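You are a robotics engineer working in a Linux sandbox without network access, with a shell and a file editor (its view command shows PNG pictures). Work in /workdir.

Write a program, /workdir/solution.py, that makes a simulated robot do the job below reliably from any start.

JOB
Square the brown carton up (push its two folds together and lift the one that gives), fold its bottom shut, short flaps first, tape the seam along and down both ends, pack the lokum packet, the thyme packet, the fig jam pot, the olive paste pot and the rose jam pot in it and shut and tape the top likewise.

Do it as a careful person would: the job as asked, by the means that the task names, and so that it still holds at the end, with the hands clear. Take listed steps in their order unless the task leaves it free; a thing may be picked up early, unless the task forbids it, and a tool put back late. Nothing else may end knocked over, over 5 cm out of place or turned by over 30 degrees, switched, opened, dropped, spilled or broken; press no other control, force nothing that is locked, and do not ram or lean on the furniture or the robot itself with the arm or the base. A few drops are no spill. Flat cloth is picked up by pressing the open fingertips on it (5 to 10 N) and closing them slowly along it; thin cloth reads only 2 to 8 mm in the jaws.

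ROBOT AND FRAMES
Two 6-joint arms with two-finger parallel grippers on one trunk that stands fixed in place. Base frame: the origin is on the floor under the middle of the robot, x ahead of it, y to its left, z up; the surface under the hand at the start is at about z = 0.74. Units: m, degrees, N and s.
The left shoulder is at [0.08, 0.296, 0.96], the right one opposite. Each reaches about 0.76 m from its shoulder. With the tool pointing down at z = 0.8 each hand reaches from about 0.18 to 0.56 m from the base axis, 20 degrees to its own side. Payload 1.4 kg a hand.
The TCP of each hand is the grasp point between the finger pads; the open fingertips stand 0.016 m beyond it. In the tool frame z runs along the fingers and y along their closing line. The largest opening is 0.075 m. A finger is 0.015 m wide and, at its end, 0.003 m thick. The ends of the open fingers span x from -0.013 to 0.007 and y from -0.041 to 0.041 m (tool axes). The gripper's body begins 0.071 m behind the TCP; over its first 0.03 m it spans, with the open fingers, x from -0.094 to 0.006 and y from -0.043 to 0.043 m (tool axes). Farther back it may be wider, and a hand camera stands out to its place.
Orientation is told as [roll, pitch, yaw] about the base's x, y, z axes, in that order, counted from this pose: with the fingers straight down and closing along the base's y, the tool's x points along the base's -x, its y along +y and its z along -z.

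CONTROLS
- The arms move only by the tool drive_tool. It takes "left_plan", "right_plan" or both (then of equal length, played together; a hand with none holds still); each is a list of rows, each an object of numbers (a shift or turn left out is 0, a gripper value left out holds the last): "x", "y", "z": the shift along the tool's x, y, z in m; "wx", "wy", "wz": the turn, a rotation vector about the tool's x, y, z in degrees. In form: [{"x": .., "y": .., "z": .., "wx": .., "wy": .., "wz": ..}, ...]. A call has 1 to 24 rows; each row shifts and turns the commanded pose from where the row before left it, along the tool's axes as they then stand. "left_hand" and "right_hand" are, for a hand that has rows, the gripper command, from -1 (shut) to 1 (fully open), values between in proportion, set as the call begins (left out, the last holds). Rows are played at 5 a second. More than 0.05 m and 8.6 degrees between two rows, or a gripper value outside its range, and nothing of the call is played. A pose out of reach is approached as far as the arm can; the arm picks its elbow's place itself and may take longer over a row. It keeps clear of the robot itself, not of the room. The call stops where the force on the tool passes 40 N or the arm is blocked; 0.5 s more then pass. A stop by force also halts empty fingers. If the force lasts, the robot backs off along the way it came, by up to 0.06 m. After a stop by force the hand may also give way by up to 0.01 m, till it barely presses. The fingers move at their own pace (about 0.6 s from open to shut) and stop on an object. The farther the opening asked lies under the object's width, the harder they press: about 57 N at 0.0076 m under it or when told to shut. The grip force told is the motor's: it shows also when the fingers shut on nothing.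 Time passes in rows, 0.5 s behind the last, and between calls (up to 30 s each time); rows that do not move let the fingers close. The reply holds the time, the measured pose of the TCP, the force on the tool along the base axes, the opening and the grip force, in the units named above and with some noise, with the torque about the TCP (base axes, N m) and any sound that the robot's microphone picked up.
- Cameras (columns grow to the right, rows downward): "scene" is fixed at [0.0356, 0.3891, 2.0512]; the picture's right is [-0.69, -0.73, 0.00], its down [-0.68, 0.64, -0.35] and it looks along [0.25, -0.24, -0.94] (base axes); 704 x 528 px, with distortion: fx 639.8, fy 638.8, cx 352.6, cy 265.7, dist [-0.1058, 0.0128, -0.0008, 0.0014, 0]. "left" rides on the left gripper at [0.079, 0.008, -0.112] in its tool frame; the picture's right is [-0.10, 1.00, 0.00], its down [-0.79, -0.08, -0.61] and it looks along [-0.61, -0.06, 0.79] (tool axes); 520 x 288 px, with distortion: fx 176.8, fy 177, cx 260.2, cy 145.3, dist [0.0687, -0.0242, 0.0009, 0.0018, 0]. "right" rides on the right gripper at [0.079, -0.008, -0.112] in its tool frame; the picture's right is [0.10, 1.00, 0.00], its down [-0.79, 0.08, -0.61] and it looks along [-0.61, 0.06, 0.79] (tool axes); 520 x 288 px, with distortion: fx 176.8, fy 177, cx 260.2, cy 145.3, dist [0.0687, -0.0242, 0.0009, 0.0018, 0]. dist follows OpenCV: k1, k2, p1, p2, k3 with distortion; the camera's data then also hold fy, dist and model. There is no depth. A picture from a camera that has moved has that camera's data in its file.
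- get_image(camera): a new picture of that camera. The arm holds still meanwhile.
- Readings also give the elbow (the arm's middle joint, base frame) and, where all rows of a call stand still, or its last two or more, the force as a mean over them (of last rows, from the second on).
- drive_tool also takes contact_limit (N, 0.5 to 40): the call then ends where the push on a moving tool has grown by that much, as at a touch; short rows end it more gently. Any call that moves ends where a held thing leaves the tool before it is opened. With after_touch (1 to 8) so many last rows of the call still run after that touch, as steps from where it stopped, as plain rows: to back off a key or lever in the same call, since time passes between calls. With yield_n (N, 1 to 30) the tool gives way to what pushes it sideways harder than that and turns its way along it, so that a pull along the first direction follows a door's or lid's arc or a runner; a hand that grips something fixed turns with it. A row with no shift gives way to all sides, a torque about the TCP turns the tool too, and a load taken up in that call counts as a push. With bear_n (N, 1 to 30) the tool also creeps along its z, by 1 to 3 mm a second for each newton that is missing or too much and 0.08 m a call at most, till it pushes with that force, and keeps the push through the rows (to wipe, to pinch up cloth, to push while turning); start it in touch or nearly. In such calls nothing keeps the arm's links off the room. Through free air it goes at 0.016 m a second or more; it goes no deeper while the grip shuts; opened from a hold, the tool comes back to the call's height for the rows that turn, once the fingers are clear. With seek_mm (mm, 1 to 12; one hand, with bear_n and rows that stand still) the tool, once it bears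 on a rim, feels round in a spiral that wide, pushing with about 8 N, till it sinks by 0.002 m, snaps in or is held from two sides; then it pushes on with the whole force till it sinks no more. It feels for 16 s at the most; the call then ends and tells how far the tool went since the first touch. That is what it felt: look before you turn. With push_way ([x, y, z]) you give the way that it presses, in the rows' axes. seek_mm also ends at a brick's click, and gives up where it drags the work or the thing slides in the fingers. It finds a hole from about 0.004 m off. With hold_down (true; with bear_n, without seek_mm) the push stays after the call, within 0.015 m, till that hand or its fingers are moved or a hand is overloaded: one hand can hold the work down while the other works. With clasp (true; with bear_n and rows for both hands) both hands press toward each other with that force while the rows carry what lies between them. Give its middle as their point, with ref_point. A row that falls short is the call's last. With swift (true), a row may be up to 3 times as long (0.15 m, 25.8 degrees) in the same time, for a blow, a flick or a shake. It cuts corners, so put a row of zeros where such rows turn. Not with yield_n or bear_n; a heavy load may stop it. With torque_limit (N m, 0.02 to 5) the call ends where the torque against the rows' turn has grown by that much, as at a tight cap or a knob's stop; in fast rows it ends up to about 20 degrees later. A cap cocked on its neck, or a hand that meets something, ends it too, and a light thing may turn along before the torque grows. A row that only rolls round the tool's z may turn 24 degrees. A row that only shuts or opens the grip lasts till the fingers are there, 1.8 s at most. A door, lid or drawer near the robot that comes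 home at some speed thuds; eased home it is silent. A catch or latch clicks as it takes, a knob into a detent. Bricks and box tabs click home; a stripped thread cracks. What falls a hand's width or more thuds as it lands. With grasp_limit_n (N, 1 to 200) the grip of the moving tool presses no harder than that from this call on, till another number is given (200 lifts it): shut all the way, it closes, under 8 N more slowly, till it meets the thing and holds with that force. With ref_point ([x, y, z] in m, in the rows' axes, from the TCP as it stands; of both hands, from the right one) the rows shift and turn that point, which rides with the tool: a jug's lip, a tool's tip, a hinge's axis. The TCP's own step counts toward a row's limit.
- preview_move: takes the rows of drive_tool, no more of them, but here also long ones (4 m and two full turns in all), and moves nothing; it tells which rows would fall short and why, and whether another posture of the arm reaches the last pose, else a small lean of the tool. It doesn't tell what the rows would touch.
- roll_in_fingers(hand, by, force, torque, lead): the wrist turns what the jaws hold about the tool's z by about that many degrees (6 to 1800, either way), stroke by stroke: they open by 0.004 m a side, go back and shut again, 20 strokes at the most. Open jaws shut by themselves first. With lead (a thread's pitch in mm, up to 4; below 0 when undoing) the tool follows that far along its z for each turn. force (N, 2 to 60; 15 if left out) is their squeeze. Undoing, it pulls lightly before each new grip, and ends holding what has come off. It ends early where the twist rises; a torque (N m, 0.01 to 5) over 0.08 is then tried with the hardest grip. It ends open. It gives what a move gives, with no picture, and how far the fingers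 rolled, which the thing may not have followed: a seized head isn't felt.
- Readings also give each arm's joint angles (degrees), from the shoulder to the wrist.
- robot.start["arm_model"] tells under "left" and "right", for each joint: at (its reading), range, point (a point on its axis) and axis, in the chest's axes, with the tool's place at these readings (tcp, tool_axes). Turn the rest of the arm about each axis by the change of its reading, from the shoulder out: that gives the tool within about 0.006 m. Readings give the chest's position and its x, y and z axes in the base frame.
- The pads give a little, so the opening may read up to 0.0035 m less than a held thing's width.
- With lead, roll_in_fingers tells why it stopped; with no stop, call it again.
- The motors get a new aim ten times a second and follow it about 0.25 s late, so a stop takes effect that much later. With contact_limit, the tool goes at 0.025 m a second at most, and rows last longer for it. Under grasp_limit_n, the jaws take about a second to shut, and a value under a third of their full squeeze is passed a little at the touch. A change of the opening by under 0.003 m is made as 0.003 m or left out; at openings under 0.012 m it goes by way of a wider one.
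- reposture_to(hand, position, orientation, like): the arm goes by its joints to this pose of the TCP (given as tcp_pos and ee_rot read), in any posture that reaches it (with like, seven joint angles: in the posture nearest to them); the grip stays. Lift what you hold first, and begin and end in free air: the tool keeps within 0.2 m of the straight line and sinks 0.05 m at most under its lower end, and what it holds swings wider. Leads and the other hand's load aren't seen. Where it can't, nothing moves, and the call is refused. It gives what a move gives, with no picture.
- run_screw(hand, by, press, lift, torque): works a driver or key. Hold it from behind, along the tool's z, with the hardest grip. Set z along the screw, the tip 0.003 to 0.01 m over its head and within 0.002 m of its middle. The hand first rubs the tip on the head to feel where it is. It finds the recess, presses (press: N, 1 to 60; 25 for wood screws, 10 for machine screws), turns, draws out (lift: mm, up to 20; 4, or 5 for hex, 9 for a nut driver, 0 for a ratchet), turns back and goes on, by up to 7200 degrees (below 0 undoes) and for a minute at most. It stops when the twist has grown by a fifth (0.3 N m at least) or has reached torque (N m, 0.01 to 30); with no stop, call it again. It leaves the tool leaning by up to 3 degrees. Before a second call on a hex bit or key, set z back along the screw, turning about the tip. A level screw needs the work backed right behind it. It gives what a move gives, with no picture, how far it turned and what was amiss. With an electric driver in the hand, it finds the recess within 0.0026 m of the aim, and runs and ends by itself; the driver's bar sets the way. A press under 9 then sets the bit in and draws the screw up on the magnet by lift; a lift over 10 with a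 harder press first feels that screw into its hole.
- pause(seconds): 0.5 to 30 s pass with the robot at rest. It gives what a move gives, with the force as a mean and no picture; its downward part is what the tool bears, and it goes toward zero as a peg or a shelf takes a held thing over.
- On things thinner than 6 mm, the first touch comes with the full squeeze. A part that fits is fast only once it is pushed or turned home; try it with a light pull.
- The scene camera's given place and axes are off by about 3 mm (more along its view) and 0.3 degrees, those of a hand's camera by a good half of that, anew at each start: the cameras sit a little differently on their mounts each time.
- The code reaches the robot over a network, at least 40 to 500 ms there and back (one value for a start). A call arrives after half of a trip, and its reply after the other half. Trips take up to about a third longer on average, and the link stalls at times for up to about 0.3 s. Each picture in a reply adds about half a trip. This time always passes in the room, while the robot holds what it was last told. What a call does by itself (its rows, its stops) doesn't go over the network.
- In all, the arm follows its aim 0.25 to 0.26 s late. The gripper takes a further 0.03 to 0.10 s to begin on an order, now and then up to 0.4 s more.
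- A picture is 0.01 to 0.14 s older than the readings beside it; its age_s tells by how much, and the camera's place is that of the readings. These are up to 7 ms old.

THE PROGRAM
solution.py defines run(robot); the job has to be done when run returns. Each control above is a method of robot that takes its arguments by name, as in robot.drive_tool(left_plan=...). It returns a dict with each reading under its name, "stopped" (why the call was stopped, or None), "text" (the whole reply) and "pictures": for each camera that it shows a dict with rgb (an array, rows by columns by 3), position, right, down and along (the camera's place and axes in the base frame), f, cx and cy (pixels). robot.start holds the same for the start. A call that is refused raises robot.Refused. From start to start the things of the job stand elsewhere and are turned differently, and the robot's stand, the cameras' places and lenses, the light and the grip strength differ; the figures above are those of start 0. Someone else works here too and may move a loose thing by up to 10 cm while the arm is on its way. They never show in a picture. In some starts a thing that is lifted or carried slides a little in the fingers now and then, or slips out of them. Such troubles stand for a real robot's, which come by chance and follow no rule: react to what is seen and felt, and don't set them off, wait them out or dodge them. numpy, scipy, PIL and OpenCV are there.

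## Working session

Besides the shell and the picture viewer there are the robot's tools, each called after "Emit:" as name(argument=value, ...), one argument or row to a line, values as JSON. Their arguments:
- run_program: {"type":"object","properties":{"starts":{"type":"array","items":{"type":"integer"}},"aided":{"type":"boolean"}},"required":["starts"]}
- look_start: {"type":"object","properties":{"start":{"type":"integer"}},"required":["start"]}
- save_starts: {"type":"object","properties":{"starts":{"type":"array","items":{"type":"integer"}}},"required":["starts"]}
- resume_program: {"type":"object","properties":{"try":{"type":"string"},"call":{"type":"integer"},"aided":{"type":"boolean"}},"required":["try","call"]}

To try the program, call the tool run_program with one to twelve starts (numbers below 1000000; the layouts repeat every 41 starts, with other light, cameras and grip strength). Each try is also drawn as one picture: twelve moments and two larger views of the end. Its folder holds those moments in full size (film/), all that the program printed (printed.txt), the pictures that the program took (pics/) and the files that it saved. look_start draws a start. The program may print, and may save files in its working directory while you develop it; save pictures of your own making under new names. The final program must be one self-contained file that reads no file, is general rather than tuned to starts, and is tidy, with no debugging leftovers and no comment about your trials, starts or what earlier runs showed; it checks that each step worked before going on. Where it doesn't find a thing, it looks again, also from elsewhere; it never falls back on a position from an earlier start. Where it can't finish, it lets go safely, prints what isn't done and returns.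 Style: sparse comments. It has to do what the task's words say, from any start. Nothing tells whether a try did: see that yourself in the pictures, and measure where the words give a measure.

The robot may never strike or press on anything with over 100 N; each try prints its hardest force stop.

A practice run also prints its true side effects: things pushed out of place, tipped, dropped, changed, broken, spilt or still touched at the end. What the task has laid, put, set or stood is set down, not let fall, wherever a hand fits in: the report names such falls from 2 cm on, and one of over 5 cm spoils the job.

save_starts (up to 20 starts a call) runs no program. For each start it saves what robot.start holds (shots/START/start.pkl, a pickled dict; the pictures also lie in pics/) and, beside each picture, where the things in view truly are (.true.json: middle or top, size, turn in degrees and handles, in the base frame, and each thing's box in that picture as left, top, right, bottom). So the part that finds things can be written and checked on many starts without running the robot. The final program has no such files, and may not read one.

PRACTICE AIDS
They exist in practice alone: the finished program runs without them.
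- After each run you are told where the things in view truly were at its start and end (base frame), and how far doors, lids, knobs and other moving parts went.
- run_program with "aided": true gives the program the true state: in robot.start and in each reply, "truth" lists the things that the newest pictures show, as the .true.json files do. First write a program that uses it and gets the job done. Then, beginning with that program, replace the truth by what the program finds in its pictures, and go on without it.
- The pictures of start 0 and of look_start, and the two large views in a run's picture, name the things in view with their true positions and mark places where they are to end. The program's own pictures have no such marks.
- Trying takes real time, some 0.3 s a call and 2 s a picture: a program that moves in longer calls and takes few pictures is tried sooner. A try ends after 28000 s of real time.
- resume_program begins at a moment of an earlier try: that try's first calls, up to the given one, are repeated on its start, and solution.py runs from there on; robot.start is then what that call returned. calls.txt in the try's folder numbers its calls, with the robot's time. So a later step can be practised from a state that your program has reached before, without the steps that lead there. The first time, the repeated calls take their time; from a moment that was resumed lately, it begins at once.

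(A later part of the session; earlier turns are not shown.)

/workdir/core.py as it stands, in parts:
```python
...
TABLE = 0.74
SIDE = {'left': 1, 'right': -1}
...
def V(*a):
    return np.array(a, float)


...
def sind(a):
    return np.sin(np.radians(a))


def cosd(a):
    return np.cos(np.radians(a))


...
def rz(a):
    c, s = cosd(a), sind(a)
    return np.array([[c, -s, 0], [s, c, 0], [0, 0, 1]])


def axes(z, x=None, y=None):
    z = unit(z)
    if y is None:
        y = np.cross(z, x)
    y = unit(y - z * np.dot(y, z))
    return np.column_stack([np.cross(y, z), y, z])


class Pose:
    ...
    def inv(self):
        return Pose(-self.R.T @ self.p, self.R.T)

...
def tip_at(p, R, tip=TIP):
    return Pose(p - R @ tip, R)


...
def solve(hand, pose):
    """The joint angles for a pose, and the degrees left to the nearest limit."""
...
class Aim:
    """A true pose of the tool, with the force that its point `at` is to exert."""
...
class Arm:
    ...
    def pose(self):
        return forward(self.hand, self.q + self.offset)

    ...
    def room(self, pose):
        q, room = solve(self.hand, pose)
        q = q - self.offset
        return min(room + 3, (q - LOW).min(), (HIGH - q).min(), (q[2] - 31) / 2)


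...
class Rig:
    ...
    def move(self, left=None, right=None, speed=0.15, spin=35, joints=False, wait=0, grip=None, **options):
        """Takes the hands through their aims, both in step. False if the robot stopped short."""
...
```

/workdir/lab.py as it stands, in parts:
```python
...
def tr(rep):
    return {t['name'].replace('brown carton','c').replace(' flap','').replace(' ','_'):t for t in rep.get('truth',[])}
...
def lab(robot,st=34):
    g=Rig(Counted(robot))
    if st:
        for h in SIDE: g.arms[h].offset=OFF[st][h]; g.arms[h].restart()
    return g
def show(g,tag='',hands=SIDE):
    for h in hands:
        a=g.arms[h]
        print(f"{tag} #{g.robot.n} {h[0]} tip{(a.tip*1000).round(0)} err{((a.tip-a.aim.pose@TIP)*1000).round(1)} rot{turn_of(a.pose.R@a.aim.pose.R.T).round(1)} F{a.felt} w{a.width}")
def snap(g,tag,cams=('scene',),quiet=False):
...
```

```bash
cd /workdir; ls; cat core.py; cat lab.py; cat solution.py
```

```text
__pycache__
base.py
core.py
dev.py
fitflat.py
kin.py
lab.py
pics
poseerr.pkl
pv.py
runs
shots
solution.py
start0
truecam.py
v
import numpy as np
import cv2
from scipy import ndimage as ndi
from scipy.optimize import least_squares
from scipy.spatial.transform import Rotation

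X, Y, Z = np.eye(3)
TABLE = 0.74
SIDE = {'left': 1, 'right': -1}


class Trouble(Exception):
    pass


def V(*a):
    return np.array(a, float)


def unit(v):
    return np.asarray(v, float) / np.linalg.norm(v)


def sind(a):
    return np.sin(np.radians(a))


def cosd(a):
    return np.cos(np.radians(a))


def wrap(a, period=360):
    return (a + period / 2) % period - period / 2


def heading(v):
    return np.degrees(np.arctan2(v[1], v[0]))


def turn(v):
    return cv2.Rodrigues(np.radians(np.asarray(v, float)))[0]


def turn_of(R):
    return Rotation.from_matrix(R).as_rotvec(degrees=True)


def rx(a):
    c, s = cosd(a), sind(a)
    return np.array([[1, 0, 0], [0, c, -s], [0, s, c]])


def ry(a):
    c, s = cosd(a), sind(a)
    return np.array([[c, 0, s], [0, 1, 0], [-s, 0, c]])


def rz(a):
    c, s = cosd(a), sind(a)
    return np.array([[c, -s, 0], [s, c, 0], [0, 0, 1]])


def axes(z, x=None, y=None):
    z = unit(z)
    if y is None:
        y = np.cross(z, x)
    y = unit(y - z * np.dot(y, z))
    return np.column_stack([np.cross(y, z), y, z])


class Pose:
    def __init__(self, p=(0, 0, 0), R=np.eye(3)):
        self.p, self.R = np.array(p, float), np.array(R, float)

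    def __matmul__(self, other):
        if isinstance(other, Pose):
            return Pose(self.p + self.R @ other.p, self.R @ other.R)
        return np.asarray(other, float) @ self.R.T + self.p

    def __add__(self, shift):
        return Pose(self.p + shift, self.R)

    def inv(self):
        return Pose(-self.R.T @ self.p, self.R.T)

    def toward(self, other, t):
        return Pose(self.p + t * (other.p - self.p), self.R @ turn(t * turn_of(self.R.T @ other.R)))

    def gap(self, other):
        return np.linalg.norm(self.p - other.p), np.linalg.norm(turn_of(self.R.T @ other.R))


# ---------------------------------------------------------------- arms

DOWN = np.diag([-1.0, 1.0, -1.0])
TIP = V(-0.003, 0, 0.016)
WRIST_TO_TCP = V(0.044, 0, 0.1664)
UPPER, FORE = 0.264, V(0.245, 0, 0.06)
LOW, HIGH = V(-148, -88, 2, -88, 2, -118), V(173, 118, 175, 88, 178, 118)
STIFFNESS = V(80, 80, 80, 10, 10, 10)
FRICTION = V(0.25, 0.6, 0.45, 0.42, 0.5, 0.42)


def tip_at(p, R, tip=TIP):
    return Pose(p - R @ tip, R)


def chain(hand, q):
    """The tool's pose, and each joint's point and axis."""
    s = SIDE[hand]
    A = rz(-s * q[0])
    base = V(0.06, 0.3 * s, 0.96)
    shoulder = base + 0.02 * A[:, 0]
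    elbow = shoulder + A @ ry(q[1]) @ V(0, 0, UPPER)
    knuckle = elbow + A @ ry(q[1] + q[2] - 90) @ FORE
    B = A @ ry(q[1] + q[2] + q[3] - 180)
    wrist = knuckle - 0.074 * B[:, 2]
    R = B @ rx(s * (q[4] - 90)) @ rz(s * q[5]) @ DOWN
    points = np.array([base, shoulder, elbow, knuckle, wrist, wrist])
    spins = np.array([-s * Z, A[:, 1], A[:, 1], A[:, 1], s * B[:, 0], -s * R[:, 2]])
    return Pose(wrist + R @ WRIST_TO_TCP, R), points, spins


def forward(hand, q):
    return chain(hand, q)[0]


def solve(hand, pose):
    """The joint angles for a pose, and the degrees left to the nearest limit."""
    s = SIDE[hand]
    w = pose.p - pose.R @ WRIST_TO_TCP - V(0.06, 0.3 * s, 0.96)
    swing = heading(w)
    M = rz(-swing) @ pose.R @ DOWN
    pitch = np.degrees(np.arctan2(M[0, 2], M[2, 2]))
    lean = -np.degrees(np.arcsin(np.clip(M[1, 2], -1, 1)))
    roll = np.degrees(np.arctan2(M[1, 0], M[1, 1]))
    r = np.hypot(w[0], w[1]) - 0.02 + 0.074 * sind(pitch)
    h = w[2] + 0.074 * cosd(pitch)
    d, fore = np.hypot(r, h), np.linalg.norm(FORE)

    def corner(a, b, c):
        return np.degrees(np.arccos(np.clip((a * a + b * b - c * c) / (2 * a * b), -1, 1)))

    elbow = 180 - corner(UPPER, fore, d) + heading(FORE[[0, 2]])
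    shoulder = np.degrees(np.arctan2(r, h)) - corner(UPPER, d, fore)
    q = V(-s * swing, shoulder, elbow, wrap(pitch + 180 - shoulder - elbow), 90 + s * lean, s * roll)
    return q, min((q - LOW).min(), (HIGH - q).min(), (0.509 - d) * 500)


def torques(hand, q, force, at=TIP):
    pose, points, spins = chain(hand, q)
    return np.cross(spins, pose @ at - points) @ force


class Aim:
    """A true pose of the tool, with the force that its point `at` is to exert."""

    def __init__(self, pose, force=(0, 0, 0), at=TIP):
        self.pose, self.force, self.at = pose, np.array(force, float), at


class Arm:
    def __init__(self, hand):
        self.hand = hand
        self.offset = np.zeros(6)
        self.drag = np.zeros(6)
        self.trim = np.zeros(6)
        self.load = None

    def read(self, reply):
        said = Pose(reply[self.hand + '_tcp_pos'],
                    Rotation.from_euler('xyz', reply[self.hand + '_ee_rot'], degrees=True).as_matrix() @ DOWN)
        self.said = said
        self.q = np.delete(np.array(reply[self.hand + '_joint angles'], float), 2)
        self.width = reply[self.hand + '_gripper_width']
        self.felt = np.array(reply[self.hand + '_ft_force'])

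    @property
    def pose(self):
        return forward(self.hand, self.q + self.offset)

    @property
    def tip(self):
        return self.pose @ TIP

    def restart(self):
        self.sent = self.said
        self.aim = Aim(self.pose)
        self.wanted = self.q.copy()
        self.drag = np.zeros(6)
        self.trim = np.zeros(6)

    def bend(self, q, aim):
        torque = torques(self.hand, q, aim.force, aim.at)
        if self.load:
            torque = torque + torques(self.hand, q, self.load[0] * Z, self.load[1])
        return np.degrees(torque / STIFFNESS)

    def command(self, aim, wanted, drag):
        """The motors' pose for an aim: offsets, friction and give are allowed for."""
        true, _ = solve(self.hand, aim.pose)
        q = true - self.offset
        drag = np.clip(drag + 2 * (q - wanted), -FRICTION, FRICTION)
        motors = np.clip(q + drag + self.trim + self.bend(true, aim), LOW + 0.5, HIGH - 0.5)
        motors[2] = max(motors[2], 31)
        return forward(self.hand, motors), q, drag

    def room(self, pose):
        q, room = solve(self.hand, pose)
        q = q - self.offset
        return min(room + 3, (q - LOW).min(), (HIGH - q).min(), (q[2] - 31) / 2)


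def row(a, b):
    step = a.inv() @ b
    return dict(zip(('x', 'y', 'z', 'wx', 'wy', 'wz'), map(float, np.r_[step.p, turn_of(step.R)])))


class Rig:
    def __init__(self, robot):
        self.robot = robot
        self.arms = {hand: Arm(hand) for hand in SIDE}
        self.left, self.right = self.arms['left'], self.arms['right']
        self.take(robot.start)
        for arm in self.arms.values():
            arm.restart()

    def take(self, reply):
        self.reply = reply
        for arm in self.arms.values():
            arm.read(reply)

    def between(self, hand, a, b, t, joints):
        if joints:
            qa, qb = solve(hand, a.pose)[0], solve(hand, b.pose)[0]
            pose = forward(hand, qa + t * (qb - qa))
        else:
            pose = a.pose.toward(b.pose, t)
        return Aim(pose, a.force + t * (b.force - a.force), b.at if b.force.any() else a.at)

    def move(self, left=None, right=None, speed=0.15, spin=35, joints=False, wait=0, grip=None, **options):
        """Takes the hands through their aims, both in step. False if the robot stopped short."""
        ways = {hand: [a if isinstance(a, Aim) else Aim(a) for a in (way if isinstance(way, list) else [way])]
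                for hand, way in (('left', left), ('right', right)) if way is not None}
        state = {hand: (self.arms[hand].aim, self.arms[hand].sent, self.arms[hand].wanted, self.arms[hand].drag)
                 for hand in ways}
        steps = []
        for k in range(len(next(iter(ways.values())))):
            count = 1
            for hand, way in ways.items():
                shift, angle = state[hand][0].pose.gap(way[k].pose)
                push = np.linalg.norm(state[hand][0].force - way[k].force)
                count = max(count, int(np.ceil(max(5 * shift / speed, 5 * angle / spin, push / 3) - 1e-6)))
            for _ in range(12):
                now, part = state, []
                for i in range(1, count + 1):
                    new = {}
                    for hand, way in ways.items():
                        aim = self.between(hand, state[hand][0], way[k], i / count, joints)
                        new[hand] = (aim,) + self.arms[hand].command(aim, *now[hand][2:])
                    part.append(({hand: row(now[hand][1], new[hand][1]) for hand in ways}, new))
                    worst = max(max(now[hand][1].gap(new[hand][1]) / V(0.048, 8.4)) for hand in ways)
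                    now = new
                    if worst > 1:
                        break
                else:
                    break
                count = int(count * 1.3) + 1
            else:
                raise Trouble('the arm has no way there')
            steps += part
            state = now
        steps += [({hand: {'x': 0.0} for hand in ways}, state)] * wait
        size = int(np.ceil(len(steps) / np.ceil(len(steps) / 24)))
        for first in range(0, len(steps), size):
            part = steps[first:first + size]
            call = {hand + '_plan': [rows[hand] for rows, _ in part] for hand in ways}
            call.update({hand + '_hand': float(value) for hand, value in (grip or {}).items()})
            self.take(self.robot.drive_tool(**call, **options))
            if self.reply['stopped']:
                for hand in ways:
                    self.arms[hand].restart()
                return False
            for hand in ways:
                arm = self.arms[hand]
                arm.aim, arm.sent, arm.wanted, arm.drag = part[-1][1][hand]
        return True

    def jaws(self, hand, width, force=None):
        options = {} if force is None else {'grasp_limit_n': force}
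        self.move(**{hand: self.arms[hand].aim}, wait=3 if force is None else 6,
                  grip={hand: np.clip(width / 0.0375 - 1, -1, 1)}, **options)
        return self.arms[hand].width

    def settle(self, *hands):
        """In free air: takes out what is left of the joints' error."""
        for hand in hands:
            arm = self.arms[hand]
            error = arm.wanted - arm.q
            far = np.abs(error) > 0.15
            same = np.sign(error) == np.sign(arm.drag)
            arm.trim = np.clip(arm.trim + np.where(far & same, error, 0.5 * error * far), -1.5, 1.5)
            arm.drag = np.where(far, np.sign(error) * FRICTION, arm.drag)
        self.move(**{hand: self.arms[hand].aim for hand in hands}, wait=1)
import pickle, os
from core import *
np.set_printoptions(precision=4,suppress=True,linewidth=200)
OFF={34:dict(left=V(-.8,2.3,-2.4,4.1,.5,-1.7),right=V(.2,2.2,-3,3.2,1.2,-1.9))}
def tr(rep):
    return {t['name'].replace('brown carton','c').replace(' flap','').replace(' ','_'):t for t in rep.get('truth',[])}
class Counted:
    def __init__(s,r): s.r=r; s.n=0; s.start=r.start; s.Refused=r.Refused; s.log=[]
    def __getattr__(s,k):
        f=getattr(s.r,k)
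        def g(**a):
            out=f(**a); s.n+=1
            if out.get('stopped'): print('  STOP#',s.n,out['stopped'][:110])
            ex=[l for l in out.get('text','').split('\n') if l and not l.startswith(('time','left_','right_','chest','left joints','right joints','truth','stopped','picture','scene','left:','right:'))]
            if ex and k!='get_image': print('  TXT#',s.n,' | '.join(ex)[:200])
            return out
        return g
def lab(robot,st=34):
    g=Rig(Counted(robot))
    if st:
        for h in SIDE: g.arms[h].offset=OFF[st][h]; g.arms[h].restart()
    return g
def show(g,tag='',hands=SIDE):
    for h in hands:
        a=g.arms[h]
        print(f"{tag} #{g.robot.n} {h[0]} tip{(a.tip*1000).round(0)} err{((a.tip-a.aim.pose@TIP)*1000).round(1)} rot{turn_of(a.pose.R@a.aim.pose.R.T).round(1)} F{a.felt} w{a.width}")
def snap(g,tag,cams=('scene',),quiet=False):
    T={}
    for c in cams:
        r=g.robot.get_image(camera=c)
        r['q']={h:g.arms[h].q for h in SIDE}; r['offset']={h:g.arms[h].offset for h in SIDE}; r['width']={h:g.arms[h].width for h in SIDE}
        cv2.imwrite(f'pics/s{tag}_{c}.png',r['pictures'][c]['rgb'][...,::-1])
        pickle.dump(r,open(f'pics/s{tag}_{c}.pkl','wb')); T.update(tr(r))
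    ab=lambda k:''.join(w[0] for w in k.split('_')[1:])
    if not quiet: print(tag,f'#{g.robot.n}',' '.join(f"{ab(k)}={T[k]['now']:.0f}" for k in sorted(T) if 'now' in T[k]), *[f"{k[-3:]}{T[k].get('centre',T[k].get('top'))} y{T[k]['yaw']:.0f} t{T[k].get('tilt')}" for k in ('c','red_tape_gun') if k in T])
    return T
import sys
sys.path.insert(0,'/workdir')
from lab import *
def run(robot):
    g=lab(robot); T=tr(robot.start)
    R=rz(T['c']['yaw']); u,v=R[:,0],R[:,1]
    F=Pose(V(*T['c']['centre'][:2],TABLE)-.1*u,R)
    RL=axes(-Z+.3*u,x=-v); RR=axes(-Z+.15*v,x=u)
    L=lambda z: tip_at(F@(.06,0,z),RL)
    S=lambda d,z: tip_at(F@(.29,-.122-.003+d,z),RR)
    g.move(left=L(.06),right=S(-.02,.05),grip=dict(left=-1,right=-1),joints=True); show(g)
    g.move(left=L(.02),right=S(-.015,.015),speed=.06); show(g)
    g.settle('left','right'); show(g,'settled')
    g.move(left=Aim(L(.008),-12*Z),right=Aim(S(-.015,0),-1*Z),speed=.03,wait=1); show(g)
    g.move(right=Aim(S(0,0.001),4*v),speed=.03,wait=1); show(g,'in',['right'])
    H=F@(.29,-.052,.009)
    for a in (10,20,40,60,90,110):
        r=.070 if a<15 else .06
        p=H+r*(-cosd(a)*v+sind(a)*Z)+.003*(-sind(a)*v-cosd(a)*Z)
        g.move(right=Aim(tip_at(p,axes(-Z+(.15+a/100)*v,x=u)),(3 if a<25 else 0)*v+Z),speed=.04,wait=1); show(g,a,['right']); snap(g,f'a{a}')
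    snap(g,'b',['right'])
    g.move(right=g.right.aim.pose+(-.08*v+.03*Z)); snap(g,'c',['scene','right'])
    g.take(g.robot.pause(seconds=10)); snap(g,'d')
```

```bash
cd /workdir; cat pv.py; cat dev.py; ls runs; ls runs/009_start34/pics; cat runs/009_start34/printed.txt
```

```text
import sys,glob,os
from dev import *
# usage: pv.py run cols scale name1 name2 ... (prefix match in pics/ or film/), crop with name:x0,y0,x1,y1
run=sorted(glob.glob('/workdir/runs/*'+sys.argv[1]+'*'))[-1] if sys.argv[1]!='-' else sorted(glob.glob('/workdir/runs/*'))[-1]
ims=[]
for n in sys.argv[4:]:
    n,_,c=n.partition(':')
    fs=sorted(glob.glob(f'{run}/pics/{n}*.png')) if not n.startswith('f') else sorted(glob.glob(f'{run}/film/{n[1:]}*.png'))
    for f in fs:
        im=cv2.imread(f)[...,::-1]
        if 'left' in os.path.basename(f) or 'right' in os.path.basename(f): im=im[::-1,::-1]
        if c:
            x0,y0,x1,y1=map(int,c.split(',')); im=im[y0:y1,x0:x1]
        k=float(sys.argv[3])
        if k>10: k=k/im.shape[1]
        im=cv2.resize(np.ascontiguousarray(im),None,fx=k,fy=k,interpolation=cv2.INTER_CUBIC if k>1 else cv2.INTER_AREA)
        im=(255*(im/255.)**.75).astype(np.uint8)
        cv2.putText(im,os.path.basename(f)[:-4],(4,14),0,.5,(0,255,255),1)
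        ims.append(im)
save('/workdir/v/a.png',sheet(ims,int(sys.argv[2])))
import pickle, json, numpy as np, cv2
def proj(p,P):
    P=np.asarray(P,float); d=P-np.asarray(p['position'])
    x=d@np.asarray(p['right']); y=d@np.asarray(p['down']); z=d@np.asarray(p['along'])
    z=np.where(z>1e-3,z,np.nan)
    x=x/z;y=y/z
    k1,k2,p1,p2,k3=p.get('dist',[0]*5)
    r=x*x+y*y
    r=np.where(r<3.2,r,np.nan)
    g=1+k1*r+k2*r*r+k3*r**3
    u=x*g+2*p1*x*y+p2*(r+2*x*x); v=y*g+p1*(r+2*y*y)+2*p2*x*y
    return np.stack([p['f']*u+p['cx'],p.get('fy',p['f'])*v+p['cy']],-1)
def top(p,z=0.745,x0=0.05,x1=0.95,y0=-0.8,y1=0.6,res=0.002):
    xs=np.arange(x1,x0,-res); ys=np.arange(y1,y0,-res)
    X,Y=np.meshgrid(xs,ys,indexing='ij')
    uv=np.nan_to_num(proj(p,np.stack([X,Y,np.full_like(X,z)],-1)),nan=-10).astype(np.float32)
    return cv2.remap(p['rgb'],uv[...,0],uv[...,1],cv2.INTER_CUBIC)
def load(i):
    return pickle.load(open(f'/workdir/shots/{i}/start.pkl','rb'))
def truth(i):
    T={}
    for c in ['scene','left','right']:
        for t in json.load(open(f'/workdir/shots/{i}/pics/000_{c}.true.json'))['things']: T[t['name']]=t
    return T
def save(n,im): cv2.imwrite(n,im[...,::-1] if im.ndim==3 else im)
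def sheet(ims,cols):
    h=max(i.shape[0] for i in ims); w=max(i.shape[1] for i in ims)
    out=np.zeros((h*((len(ims)+cols-1)//cols),w*cols,3),np.uint8)
    for k,i in enumerate(ims):
        if i.ndim==2: i=np.dstack([i]*3)
        out[k//cols*h:k//cols*h+i.shape[0],k%cols*w:k%cols*w+i.shape[1]]=i
    return out
003_start10
004_start10
005_start34
006_start34
007_start34
008_start34
008_start4
009_start34
000_left.json
000_left.png
000_right.json
000_right.png
000_scene.json
000_scene.png
009_scene.json
009_scene.png
011_scene.json
011_scene.png
013_scene.json
013_scene.png
015_scene.json
015_scene.png
017_scene.json
017_scene.png
019_scene.json
019_scene.png
020_right.json
020_right.png
022_scene.json
022_scene.png
023_right.json
023_right.png
026_scene.json
026_scene.png
sa10_scene.pkl
sa10_scene.png
sa110_scene.pkl
sa110_scene.png
sa20_scene.pkl
sa20_scene.png
sa40_scene.pkl
sa40_scene.png
sa60_scene.pkl
sa60_scene.png
sa90_scene.pkl
sa90_scene.png
sb_right.pkl
sb_right.png
sc_right.pkl
sc_right.png
sc_scene.pkl
sc_scene.png
sd_scene.pkl
sd_scene.png
 #1 l tip[451. -10. 802.] err[ 0.4 -1.7  1.8] rot[-0.2 -0.4  0.1] F[-13.    7.4   0.1] w0.0
 #1 r tip[ 267. -211.  790.] err[-1.1 -0.6  0.3] rot[-0.2  0.2 -0.1] F[ 0.9  3.  -2. ] w0.0
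 #2 l tip[452. -11. 762.] err[ 0.7 -2.   2. ] rot[-0.4 -0.1  0.2] F[-0.2  0.3  2.6] w0.0
 #2 r tip[ 272. -214.  754.] err[-0.8 -2.8 -1.1] rot[-0.3 -0.   0.2] F[-0.5  1.1  1.9] w0.0
settled #3 l tip[450.  -9. 757.] err[-0.6 -0.5 -2.7] rot[ 0.2 -0.  -0.2] F[-6.2  3.4  0.4] w0.0
settled #3 r tip[ 272. -211.  754.] err[-1.6 -0.1 -0.9] rot[-0.   0.6 -0.2] F[-1.4 -1.6  0.4] w0.0
 #4 l tip[448.  -3. 742.] err[-2.8  5.1 -6.4] rot[ 1.9 -0.  -0.7] F[ 7.8 -4.3 11.6] w0.0
 #4 r tip[ 271. -209.  741.] err[-1.8  1.3  0.8] rot[ 0.3  0.4 -0.3] F[-0.6 -1.4  7.3] w0.0
in #5 r tip[ 294. -211.  743.] err[6.6 2.  1.6] rot[ 0.  -1.1  0.1] F[-5.   1.   1.5] w0.0
10 #6 r tip[ 313. -207.  766.] err[21.2  7.   7.6] rot[ 1.  -4.5 -0.3] F[ 1.6 -0.4 -0.6] w0.0
a10 #7 bb=-1 bt=0 bw=178 fb=0 ft=0 lb=0 lt=0 lw=2 c[0.447, -0.049, 0.742] y-98 t0
20 #8 r tip[ 325. -209.  776.] err[21.5  6.7  9.4] rot[ 0.7 -4.7 -0.5] F[ 2.9  1.9 -1.1] w0.0
a20 #9 bb=-1 bt=0 bw=178 fb=0 ft=0 lb=0 lt=0 lw=2 c[0.447, -0.049, 0.742] y-98 t0
40 #10 r tip[ 315. -216.  786.] err[1.9 1.5 0.8] rot[ 0.1 -0.3  0.1] F[ 3.3  1.1 -2.8] w0.0
a40 #11 bb=-1 bt=0 bw=178 fb=0 ft=0 lb=0 lt=0 lw=2 c[0.447, -0.049, 0.742] y-98 t0
60 #12 r tip[ 330. -219.  803.] err[2.4 1.6 3.6] rot[ 0.2 -0.6  0.2] F[ 1.7  1.6 -1.5] w0.0
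a60 #13 bb=-1 bt=0 bw=178 fb=0 ft=0 lb=0 lt=0 lw=2 c[0.447, -0.049, 0.742] y-98 t0
90 #14 r tip[ 359. -224.  811.] err[2.3 1.7 2.1] rot[ 0.  -0.7 -0.1] F[0.  1.7 2.8] w0.0
a90 #15 bb=-1 bt=0 bw=178 fb=0 ft=0 lb=0 lt=0 lw=2 c[0.447, -0.049, 0.742] y-98 t0
110 #16 r tip[ 379. -229.  808.] err[ 1.9 -0.1  2. ] rot[ 0.  -0.6 -0.3] F[-0.5  0.7  2.6] w0.0
a110 #17 bb=-1 bt=0 bw=178 fb=0 ft=0 lb=0 lt=0 lw=2 c[0.447, -0.049, 0.742] y-98 t0 gun[0.514, -0.446, 0.769] y7 t0
b #18 bb=-1 bw=178 fb=0 ft=0 lb=0 lt=0 lw=2 rb=-0 rw=2 c[0.447, -0.049, 0.742] y-98 t0
c #21 bb=-1 bw=178 fb=0 ft=0 lb=0 lt=0 lw=2 rb=-0 rw=2 c[0.447, -0.049, 0.742] y-98 t0
d #23 bb=-1 bw=178 fb=0 ft=0 lb=0 lt=0 lw=2 rb=-0 rw=2 c[0.447, -0.049, 0.742] y-98 t0
```

View /workdir/start0/pics/000_scene.png

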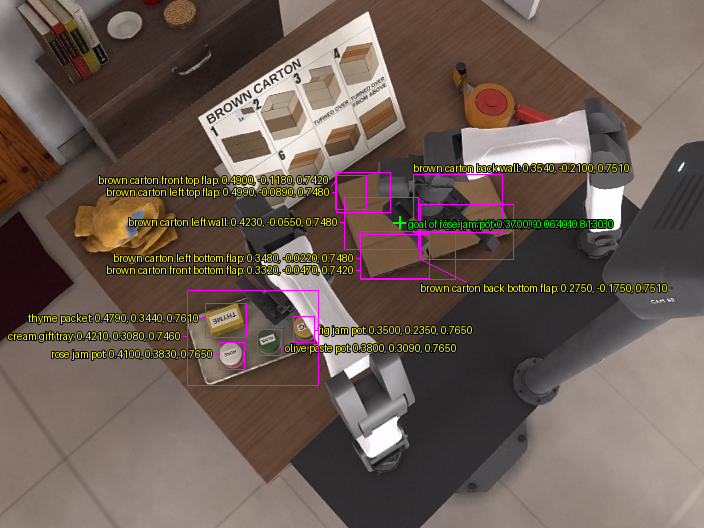

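```bash
cd /workdir
cat > t.py <<'E'
from lab import *
R=rz(-98); u,v=R[:,0],R[:,1]
F=Pose(V(.447,-.049,TABLE)-.1*u,R)
for lean in (35,45,55):
  for s in (1,-1):
    Rr=axes(v*sind(lean)-Z*cosd(lean),x=s*u)
    tip=V(-.003,0.039*np.sign(-Rr[2,1]),.016)
    for h in SIDE:
        print(lean,s,h,*solve(h,tip_at(F@(.22,-.125,0),Rr,tip)))
E
python t.py
```

```text
35 1 left [ 65.7268  47.6223  94.5864  17.2915 119.0102 142.3698] -24.36983238247268
35 1 right [ 48.0122  23.0223 142.5296  -6.9286 118.3974 -39.456 ] 32.470448976907534
35 -1 left [ 70.6547  62.8     63.9329  35.4371 120.6293 -32.2647] 20.71464413163343
35 -1 right [ 35.1936  14.8906 159.1474 -21.0816 113.116  127.5625] -9.562533206480097
45 1 left [ 69.0119  46.7969 101.7155   5.6315 128.2082 141.9203] -23.92030216453182
45 1 right [ 53.382   25.1991 147.6231 -18.4152 128.3688 -37.6549] 27.37685753615935
45 -1 left [ 73.5966  60.5156  72.9496  24.0865 130.0857 -32.6849] 30.034706809293265
45 -1 right [ 41.2385  19.9541 165.5657 -38.6608 122.3837 129.3622] -11.362241009114939
55 1 left [ 72.1328  47.9348 107.3608  -7.2219 137.4832 139.7908] -21.79083546916476
55 1 right [ 58.6916  30.4504 151.1645 -31.0852 138.79   -36.912 ] 23.835536773070913
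55 -1 left [ 76.3445  60.2246  79.7632  12.2219 139.5821 -34.6923] 38.00169161717354
55 -1 right [ 47.7583  31.9262 169.7866 -60.498  132.6229 130.12  ] -12.119958581302683
```

```bash
cd /workdir; cat > solution.py <<'E'
import sys
sys.path.insert(0,'/workdir')
from lab import *
def chisel(p,R,w=.075):
    return tip_at(p,R,V(-.001,(w/2+.002)*np.sign(-R[2,1]),.016))
def run(robot):
    g=lab(robot); T=tr(robot.start)
    R=rz(T['c']['yaw']); u,v=R[:,0],R[:,1]
    F=Pose(V(*T['c']['centre'][:2],TABLE)-.1*u,R)
    RL=axes(v-Z,x=-u); RR=axes(-Z-.4*u,x=u)
    L=lambda *p: chisel(F@p,RL)
    S=lambda z: tip_at(F@(.30,0.02,z),RR)
    print([g.right.room(S(0)),g.left.room(L(.22,-.14,0))])
    g.move(left=L(.225,-.145,.05),right=S(.06),grip=dict(left=1,right=-1),joints=True); show(g)
    g.move(left=L(.225,-.14,.012),right=S(.022),speed=.06); show(g)
    g.move(left=Aim(L(.225,-.138,0),-1*Z),right=Aim(S(.012),-8*Z),speed=.03,wait=1); show(g)
    g.move(left=Aim(L(.225,-.118,0),2*v-.5*Z),speed=.03,wait=1); show(g,'in',['left']); snap(g,'a',['left','scene'])
    g.move(left=[L(.225,-.110,.012),L(.22,-.095,.022)],speed=.03,wait=1); show(g,'up',['left']); snap(g,'b',['left','scene'])
    g.move(left=[L(.175,-.07,.018),Aim(L(.175,-.066,.004),-8*Z)],speed=.05,wait=1); show(g,'pin',['left']); snap(g,'c',['left','scene'])
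    RC=axes(-u-Z,x=v)
    C=lambda *p: chisel(F@p,RC)
    print(g.right.room(C(.36,0,0)),g.right.room(chisel(F@(.36,0,0),axes(-u-Z,x=-v))))
    g.move(right=[S(.06),C(.37,0,.05)]); g.move(right=[C(.365,0,.012)],speed=.06)
    g.move(right=[Aim(C(.36,0,0),-1*Z),Aim(C(.335,0,0),-2*u-.5*Z)],speed=.03,wait=1); show(g,'rin')
    arc=lambda a,r=.125: C(.2+r*cosd(a)+.005*sind(a),0,.0035+r*sind(a)-.005*cosd(a))
    g.move(right=[arc(8,.13),arc(15),arc(30)],speed=.04,wait=1); show(g,30); snap(g,'d',['scene','right','left'])
    g.move(right=[arc(15),arc(4)],speed=.04,wait=1); show(g,'back',['right']); snap(g,'e',['scene'])
    g.move(right=[arc(a) for a in (15,30,45,60)],speed=.05,wait=1); show(g,60); snap(g,'f',['scene'])
E
```

```text
(no output)
```

Emit:
run_program(
  starts=[34],
  aided=true,
)

```text
start 34: the program crashed; ended at 15 s after 12 calls; force stops 0; side effects: w carton back is still touched; w carton right bottom is still touched; w carton front bottom is still touched; picture: runs/010_start34/film.png
truly, at the start (base frame, m): brown carton middle [0.444, -0.048, 0.742], turned -100.0 degrees; lokum packet middle [0.545, 0.395, 0.759], turned -77.0 degrees; brown carton inside top [0.4, -0.04, 0.813], turned -100.0 degrees; thyme packet middle [0.571, 0.278, 0.761], turned -77.0 degrees; fig jam pot middle [0.614, 0.441, 0.765], turned -77.0 degrees; olive paste pot middle [0.632, 0.363, 0.765], turned -77.0 degrees; rose jam pot middle [0.649, 0.285, 0.765], turned -77.0 degrees; brown carton left bottom flap middle [0.368, -0.004, 0.748], turned to 0.0 degrees (shut 90.0, open 0.0); brown carton front bottom flap middle [0.359, -0.033, 0.742], turned to 0.0 degrees (shut 90.0, open 0.0); brown carton back bottom flap middle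 [0.334, -0.171, 0.751], turned to 0.0 degrees (shut 90.0, open 0.0); brown carton left wall middle [0.449, -0.019, 0.748], turned to 2.0 degrees (shut 90.0, open 0.0); brown carton back wall middle [0.419, -0.186, 0.751], turned to 178.0 degrees (shut 90.0, open 0.0); brown carton left top flap middle [0.53, -0.033, 0.748], turned to 0.0 degrees (shut 90.0, open 0.0); brown carton front top flap middle [0.529, -0.063, 0.742], turned to 0.0 degrees (shut 90.0, open 0.0); brown carton back top flap middle [0.504, -0.201, 0.751], turned to 0.0 degrees (shut 90.0, open 0.0)
truly, at the end (base frame, m): brown carton middle [0.496, -0.057, 0.745], turned -112.0 degrees; lokum packet middle [0.545, 0.395, 0.759], turned -77.0 degrees; brown carton inside top [0.454, -0.042, 0.817], turned -112.0 degrees; thyme packet middle [0.571, 0.278, 0.761], turned -77.0 degrees; fig jam pot middle [0.614, 0.441, 0.765], turned -77.0 degrees; olive paste pot middle [0.632, 0.363, 0.765], turned -77.0 degrees; rose jam pot middle [0.649, 0.285, 0.765], turned -77.0 degrees; brown carton right wall middle [0.431, -0.214, 0.742], turned to 2.0 degrees (shut 90.0, open 0.0); brown carton back bottom flap middle [0.363, -0.154, 0.75], turned to -1.4 degrees (shut 90.0, open 0.0); brown carton back wall middle [0.443, -0.186, 0.749], turned to 178.0 degrees (shut 90.0, open 0.0); brown carton right bottom flap middle [0.355, -0.183, 0.742], turned to 0.5 degrees (shut 90.0, open 0.0); brown carton right top flap middle [0.508, -0.245, 0.742], turned to 0.0 degrees (shut 90.0, open 0.0); brown carton back top flap middle [0.523, -0.219, 0.749], turned to 0.0 degrees (shut 90.0, open 0.0); brown carton front bottom flap middle [0.416, -0.024, 0.745], turned to -0.0 degrees (shut 90.0, open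 0.0); brown carton left bottom flap middle [0.431, 0.002, 0.753], turned to 0.0 degrees (shut 90.0, open 0.0); brown carton left wall middle [0.507, -0.029, 0.753], turned to 2.0 degrees (shut 90.0, open 0.0)
truly, parts that move: brown carton left bottom flap turns from 90 (shut) to 0 (open) degrees: 0 at the start, 0 to 0 on the way, 0 at the end; brown carton front bottom flap turns from 90 (shut) to 0 (open) degrees: 0 at the start, 0 to 0 on the way, -0 at the end; brown carton back bottom flap turns from 90 (shut) to 0 (open) degrees: 0 at the start, -1.4 to 0 on the way, -1.4 at the end; brown carton left wall turns from 90 (shut) to 0 (open) degrees: 2 at the start, 2 to 2 on the way, 2 at the end; brown carton back wall turns from 90 (shut) to 0 (open) degrees: 178 at the start, 178 to 178 on the way, 178 at the end; brown carton left top flap turns from 90 (shut) to 0 (open) degrees: 0 at the start, 0 to 0 on the way, -0 at the end; brown carton front top flap turns from 90 (shut) to 0 (open) degrees: 0 at the start, 0 to 0.4 on the way, 0.4 at the end; brown carton back top flap turns from 90 (shut) to 0 (open) degrees: 0 at the start, 0 to 0 on the way, 0 at the end
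[np.float64(41.73705516804903), np.float64(25.50506276925428)]
 #1 l tip[ 306. -152.  818.] err[-0.8  0.3  0.1] rot[ 0.   0.2 -0.1] F[-1.   3.8  2.6] w0.0749
 #1 r tip[ 428. -249.  800.] err[-0.5 -0.3  0.4] rot[-0.1  0.2 -0.3] F[-0.4  1.1  1.1] w0.0
 #2 l tip[ 314. -154.  781.] err[ 2.  -0.4  0.8] rot[-0.2 -0.1  0. ] F[-0.7 -0.5  1.8] w0.0749
 #2 r tip[ 428. -249.  761.] err[-1.  -1.  -0.8] rot[-0.1  0.2 -0.2] F[0.2 0.1 2.1] w0.0
 #3 l tip[ 313. -151.  770.] err[-0.7  2.8  1.7] rot[ 0.8  0.2 -0.2] F[-2.7  3.5  4.5] w0.0749
 #3 r tip[ 421. -251.  748.] err[-8.2 -2.1 -3.9] rot[-0.4  1.5  0.1] F[-1.6  0.1  9.6] w0.0
in #4 l tip[ 331. -157.  770.] err[-2.6  0.3  2.1] rot[ 0.3  0.3 -0.3] F[-5.   6.4  2.1] w0.0749
a #6 bb=0 bt=0 bw=178 fb=0 ft=0 lb=0 lt=0 lw=2 c[0.449, -0.049, 0.745] y-102 t2 gun[0.514, -0.446, 0.769] y7 t0
up #7 l tip[ 344. -148.  772.] err[-12.4   8.1 -18.1] rot[ 2.6  3.2 -1. ] F[-3.   2.7 -3.3] w0.0749
b #9 bb=-1 bt=0 bw=178 fb=0 ft=0 lb=0 lt=0 lw=2 c[0.468, -0.051, 0.745] y-106 t2 gun[0.514, -0.446, 0.769] y7 t0
pin #10 l tip[ 369. -118.  764.] err[-24.1  -0.8  -8.4] rot[ 2.1  4.2 -2.5] F[-8.5  3.9 12.4] w0.0745
c #12 bb=-1 bt=0 bw=178 fb=-0 ft=0 lb=0 lt=-0 lw=2 c[0.496, -0.057, 0.745] y-112 t2 gun[0.514, -0.446, 0.769] y7 t0
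-51.26446824126589 37.22285184849396
Traceback (most recent call last):
  File "solution.py", line 23, in run
    g.move(right=[S(.06),C(.37,0,.05)]); g.move(right=[C(.365,0,.012)],speed=.06)
    ~~~~~~^^^^^^^^^^^^^^^^^^^^^^^^^^^^^
  File "/workdir/core.py", line 270, in move
    raise Trouble('the arm has no way there')
core.Trouble: the arm has no way there
```

```bash
cd /workdir; python pv.py - 2 1.3 sa_left sb_left sc_left sc_scene:150,150,670,438
```

```text
(no output)
```

View /workdir/v/a.png

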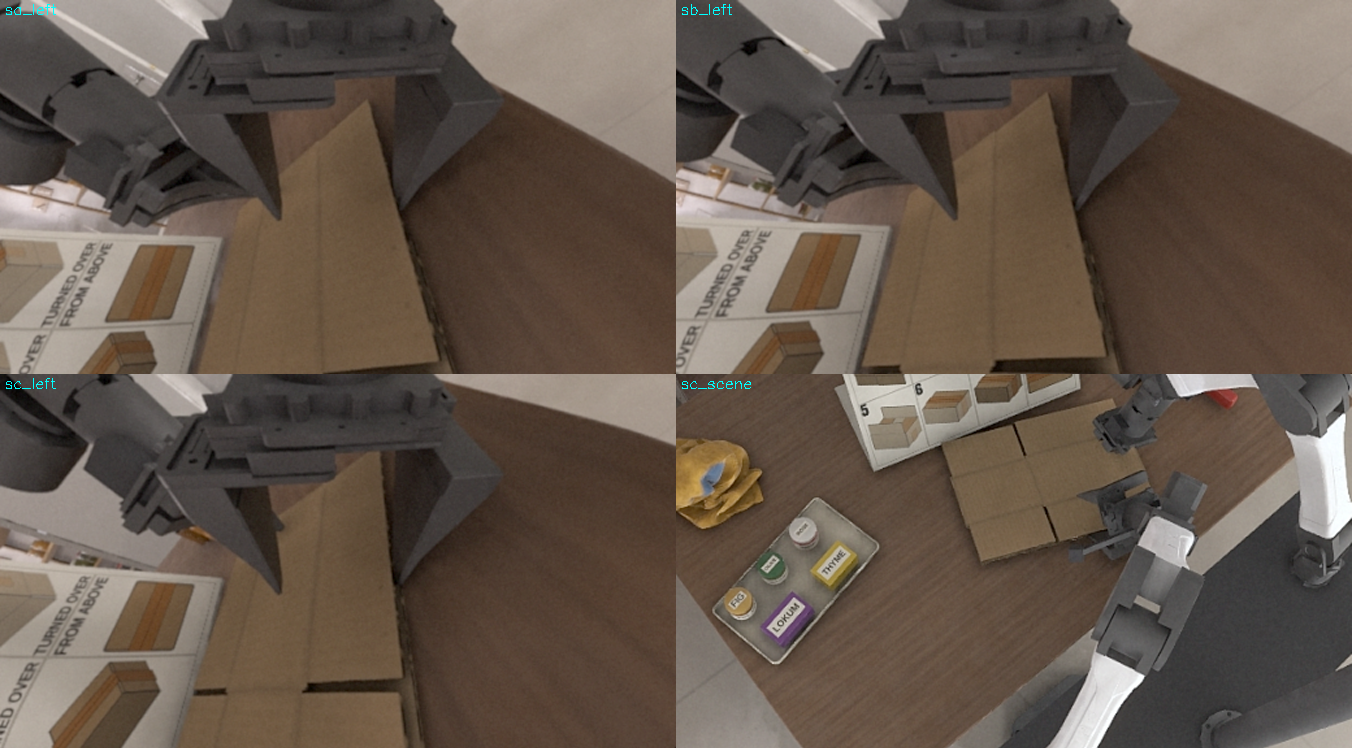

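```bash
cd /workdir
cat >> lab.py <<'E'
def chisel(p,R,w=.075):
    return tip_at(p,R,V(-.001,(w/2+.002)*np.sign(-R[2,1]),.016))
def low(a,w=None):
    w=a.width if w is None else w
    return a.pose@V(-.001,(w/2+.002)*np.sign(-a.pose.R[2,1]),.016)
E
cat > solution.py <<'E'
import sys
sys.path.insert(0,'/workdir')
from lab import *
def run(robot):
    g=lab(robot); T=tr(robot.start)
    R=rz(T['c']['yaw']); u,v=R[:,0],R[:,1]
    F=Pose(V(*T['c']['centre'][:2],TABLE)-.1*u,R)
    RL=axes(v-Z,x=-u); RC=axes(-u-Z,x=-v)
    L=lambda *p: chisel(F@p,RL)
    C=lambda *p: chisel(F@p,RC)
    def sh(t): print(t,'L',(F.inv()@low(g.left)*1000).round(1),g.left.felt,'R',(F.inv()@low(g.right)*1000).round(1),g.right.felt)
    vr=-.105
    g.move(left=L(.115,-.145,.05),right=C(.37,vr,.05),grip=dict(left=1,right=1),joints=True); sh(1)
    g.move(left=L(.115,-.14,.012),right=C(.365,vr,.012),speed=.06); sh(2)
    g.move(left=Aim(L(.115,-.138,0),-1*Z),right=Aim(C(.36,vr,0),-1*Z),speed=.03,wait=1); sh(3)
    z0=(F.inv()@low(g.left))[2]
    g.move(left=L(.115,-.138,z0+.005),speed=.03,wait=1); sh(4)
    g.move(left=L(.115,-.114,z0+.005),speed=.03,wait=1); sh(5); snap(g,'a',['left'])
    g.move(left=Aim(L(.115,-.113,z0+.003),-10*Z+2*v),speed=.03,wait=1); sh(6); T=snap(g,'b',['left','scene'])
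    g.move(right=[Aim(C(.328,vr,0),-1*u-.5*Z)],speed=.03,wait=1); sh(7)
    arc=lambda a,r=.125: Aim(C(.2+r*cosd(a)+.005*sind(a),vr,.0035+r*sind(a)-.005*cosd(a)),2*V(*(-sind(a)*u+cosd(a)*Z)))
    g.move(right=[arc(8),arc(15)],speed=.03,wait=1); sh(15); snap(g,'c',['scene','left'])
    g.move(right=[arc(30)],speed=.04,wait=1); sh(30); snap(g,'d',['scene','right','left'])
E
```

```text
(no output)
```

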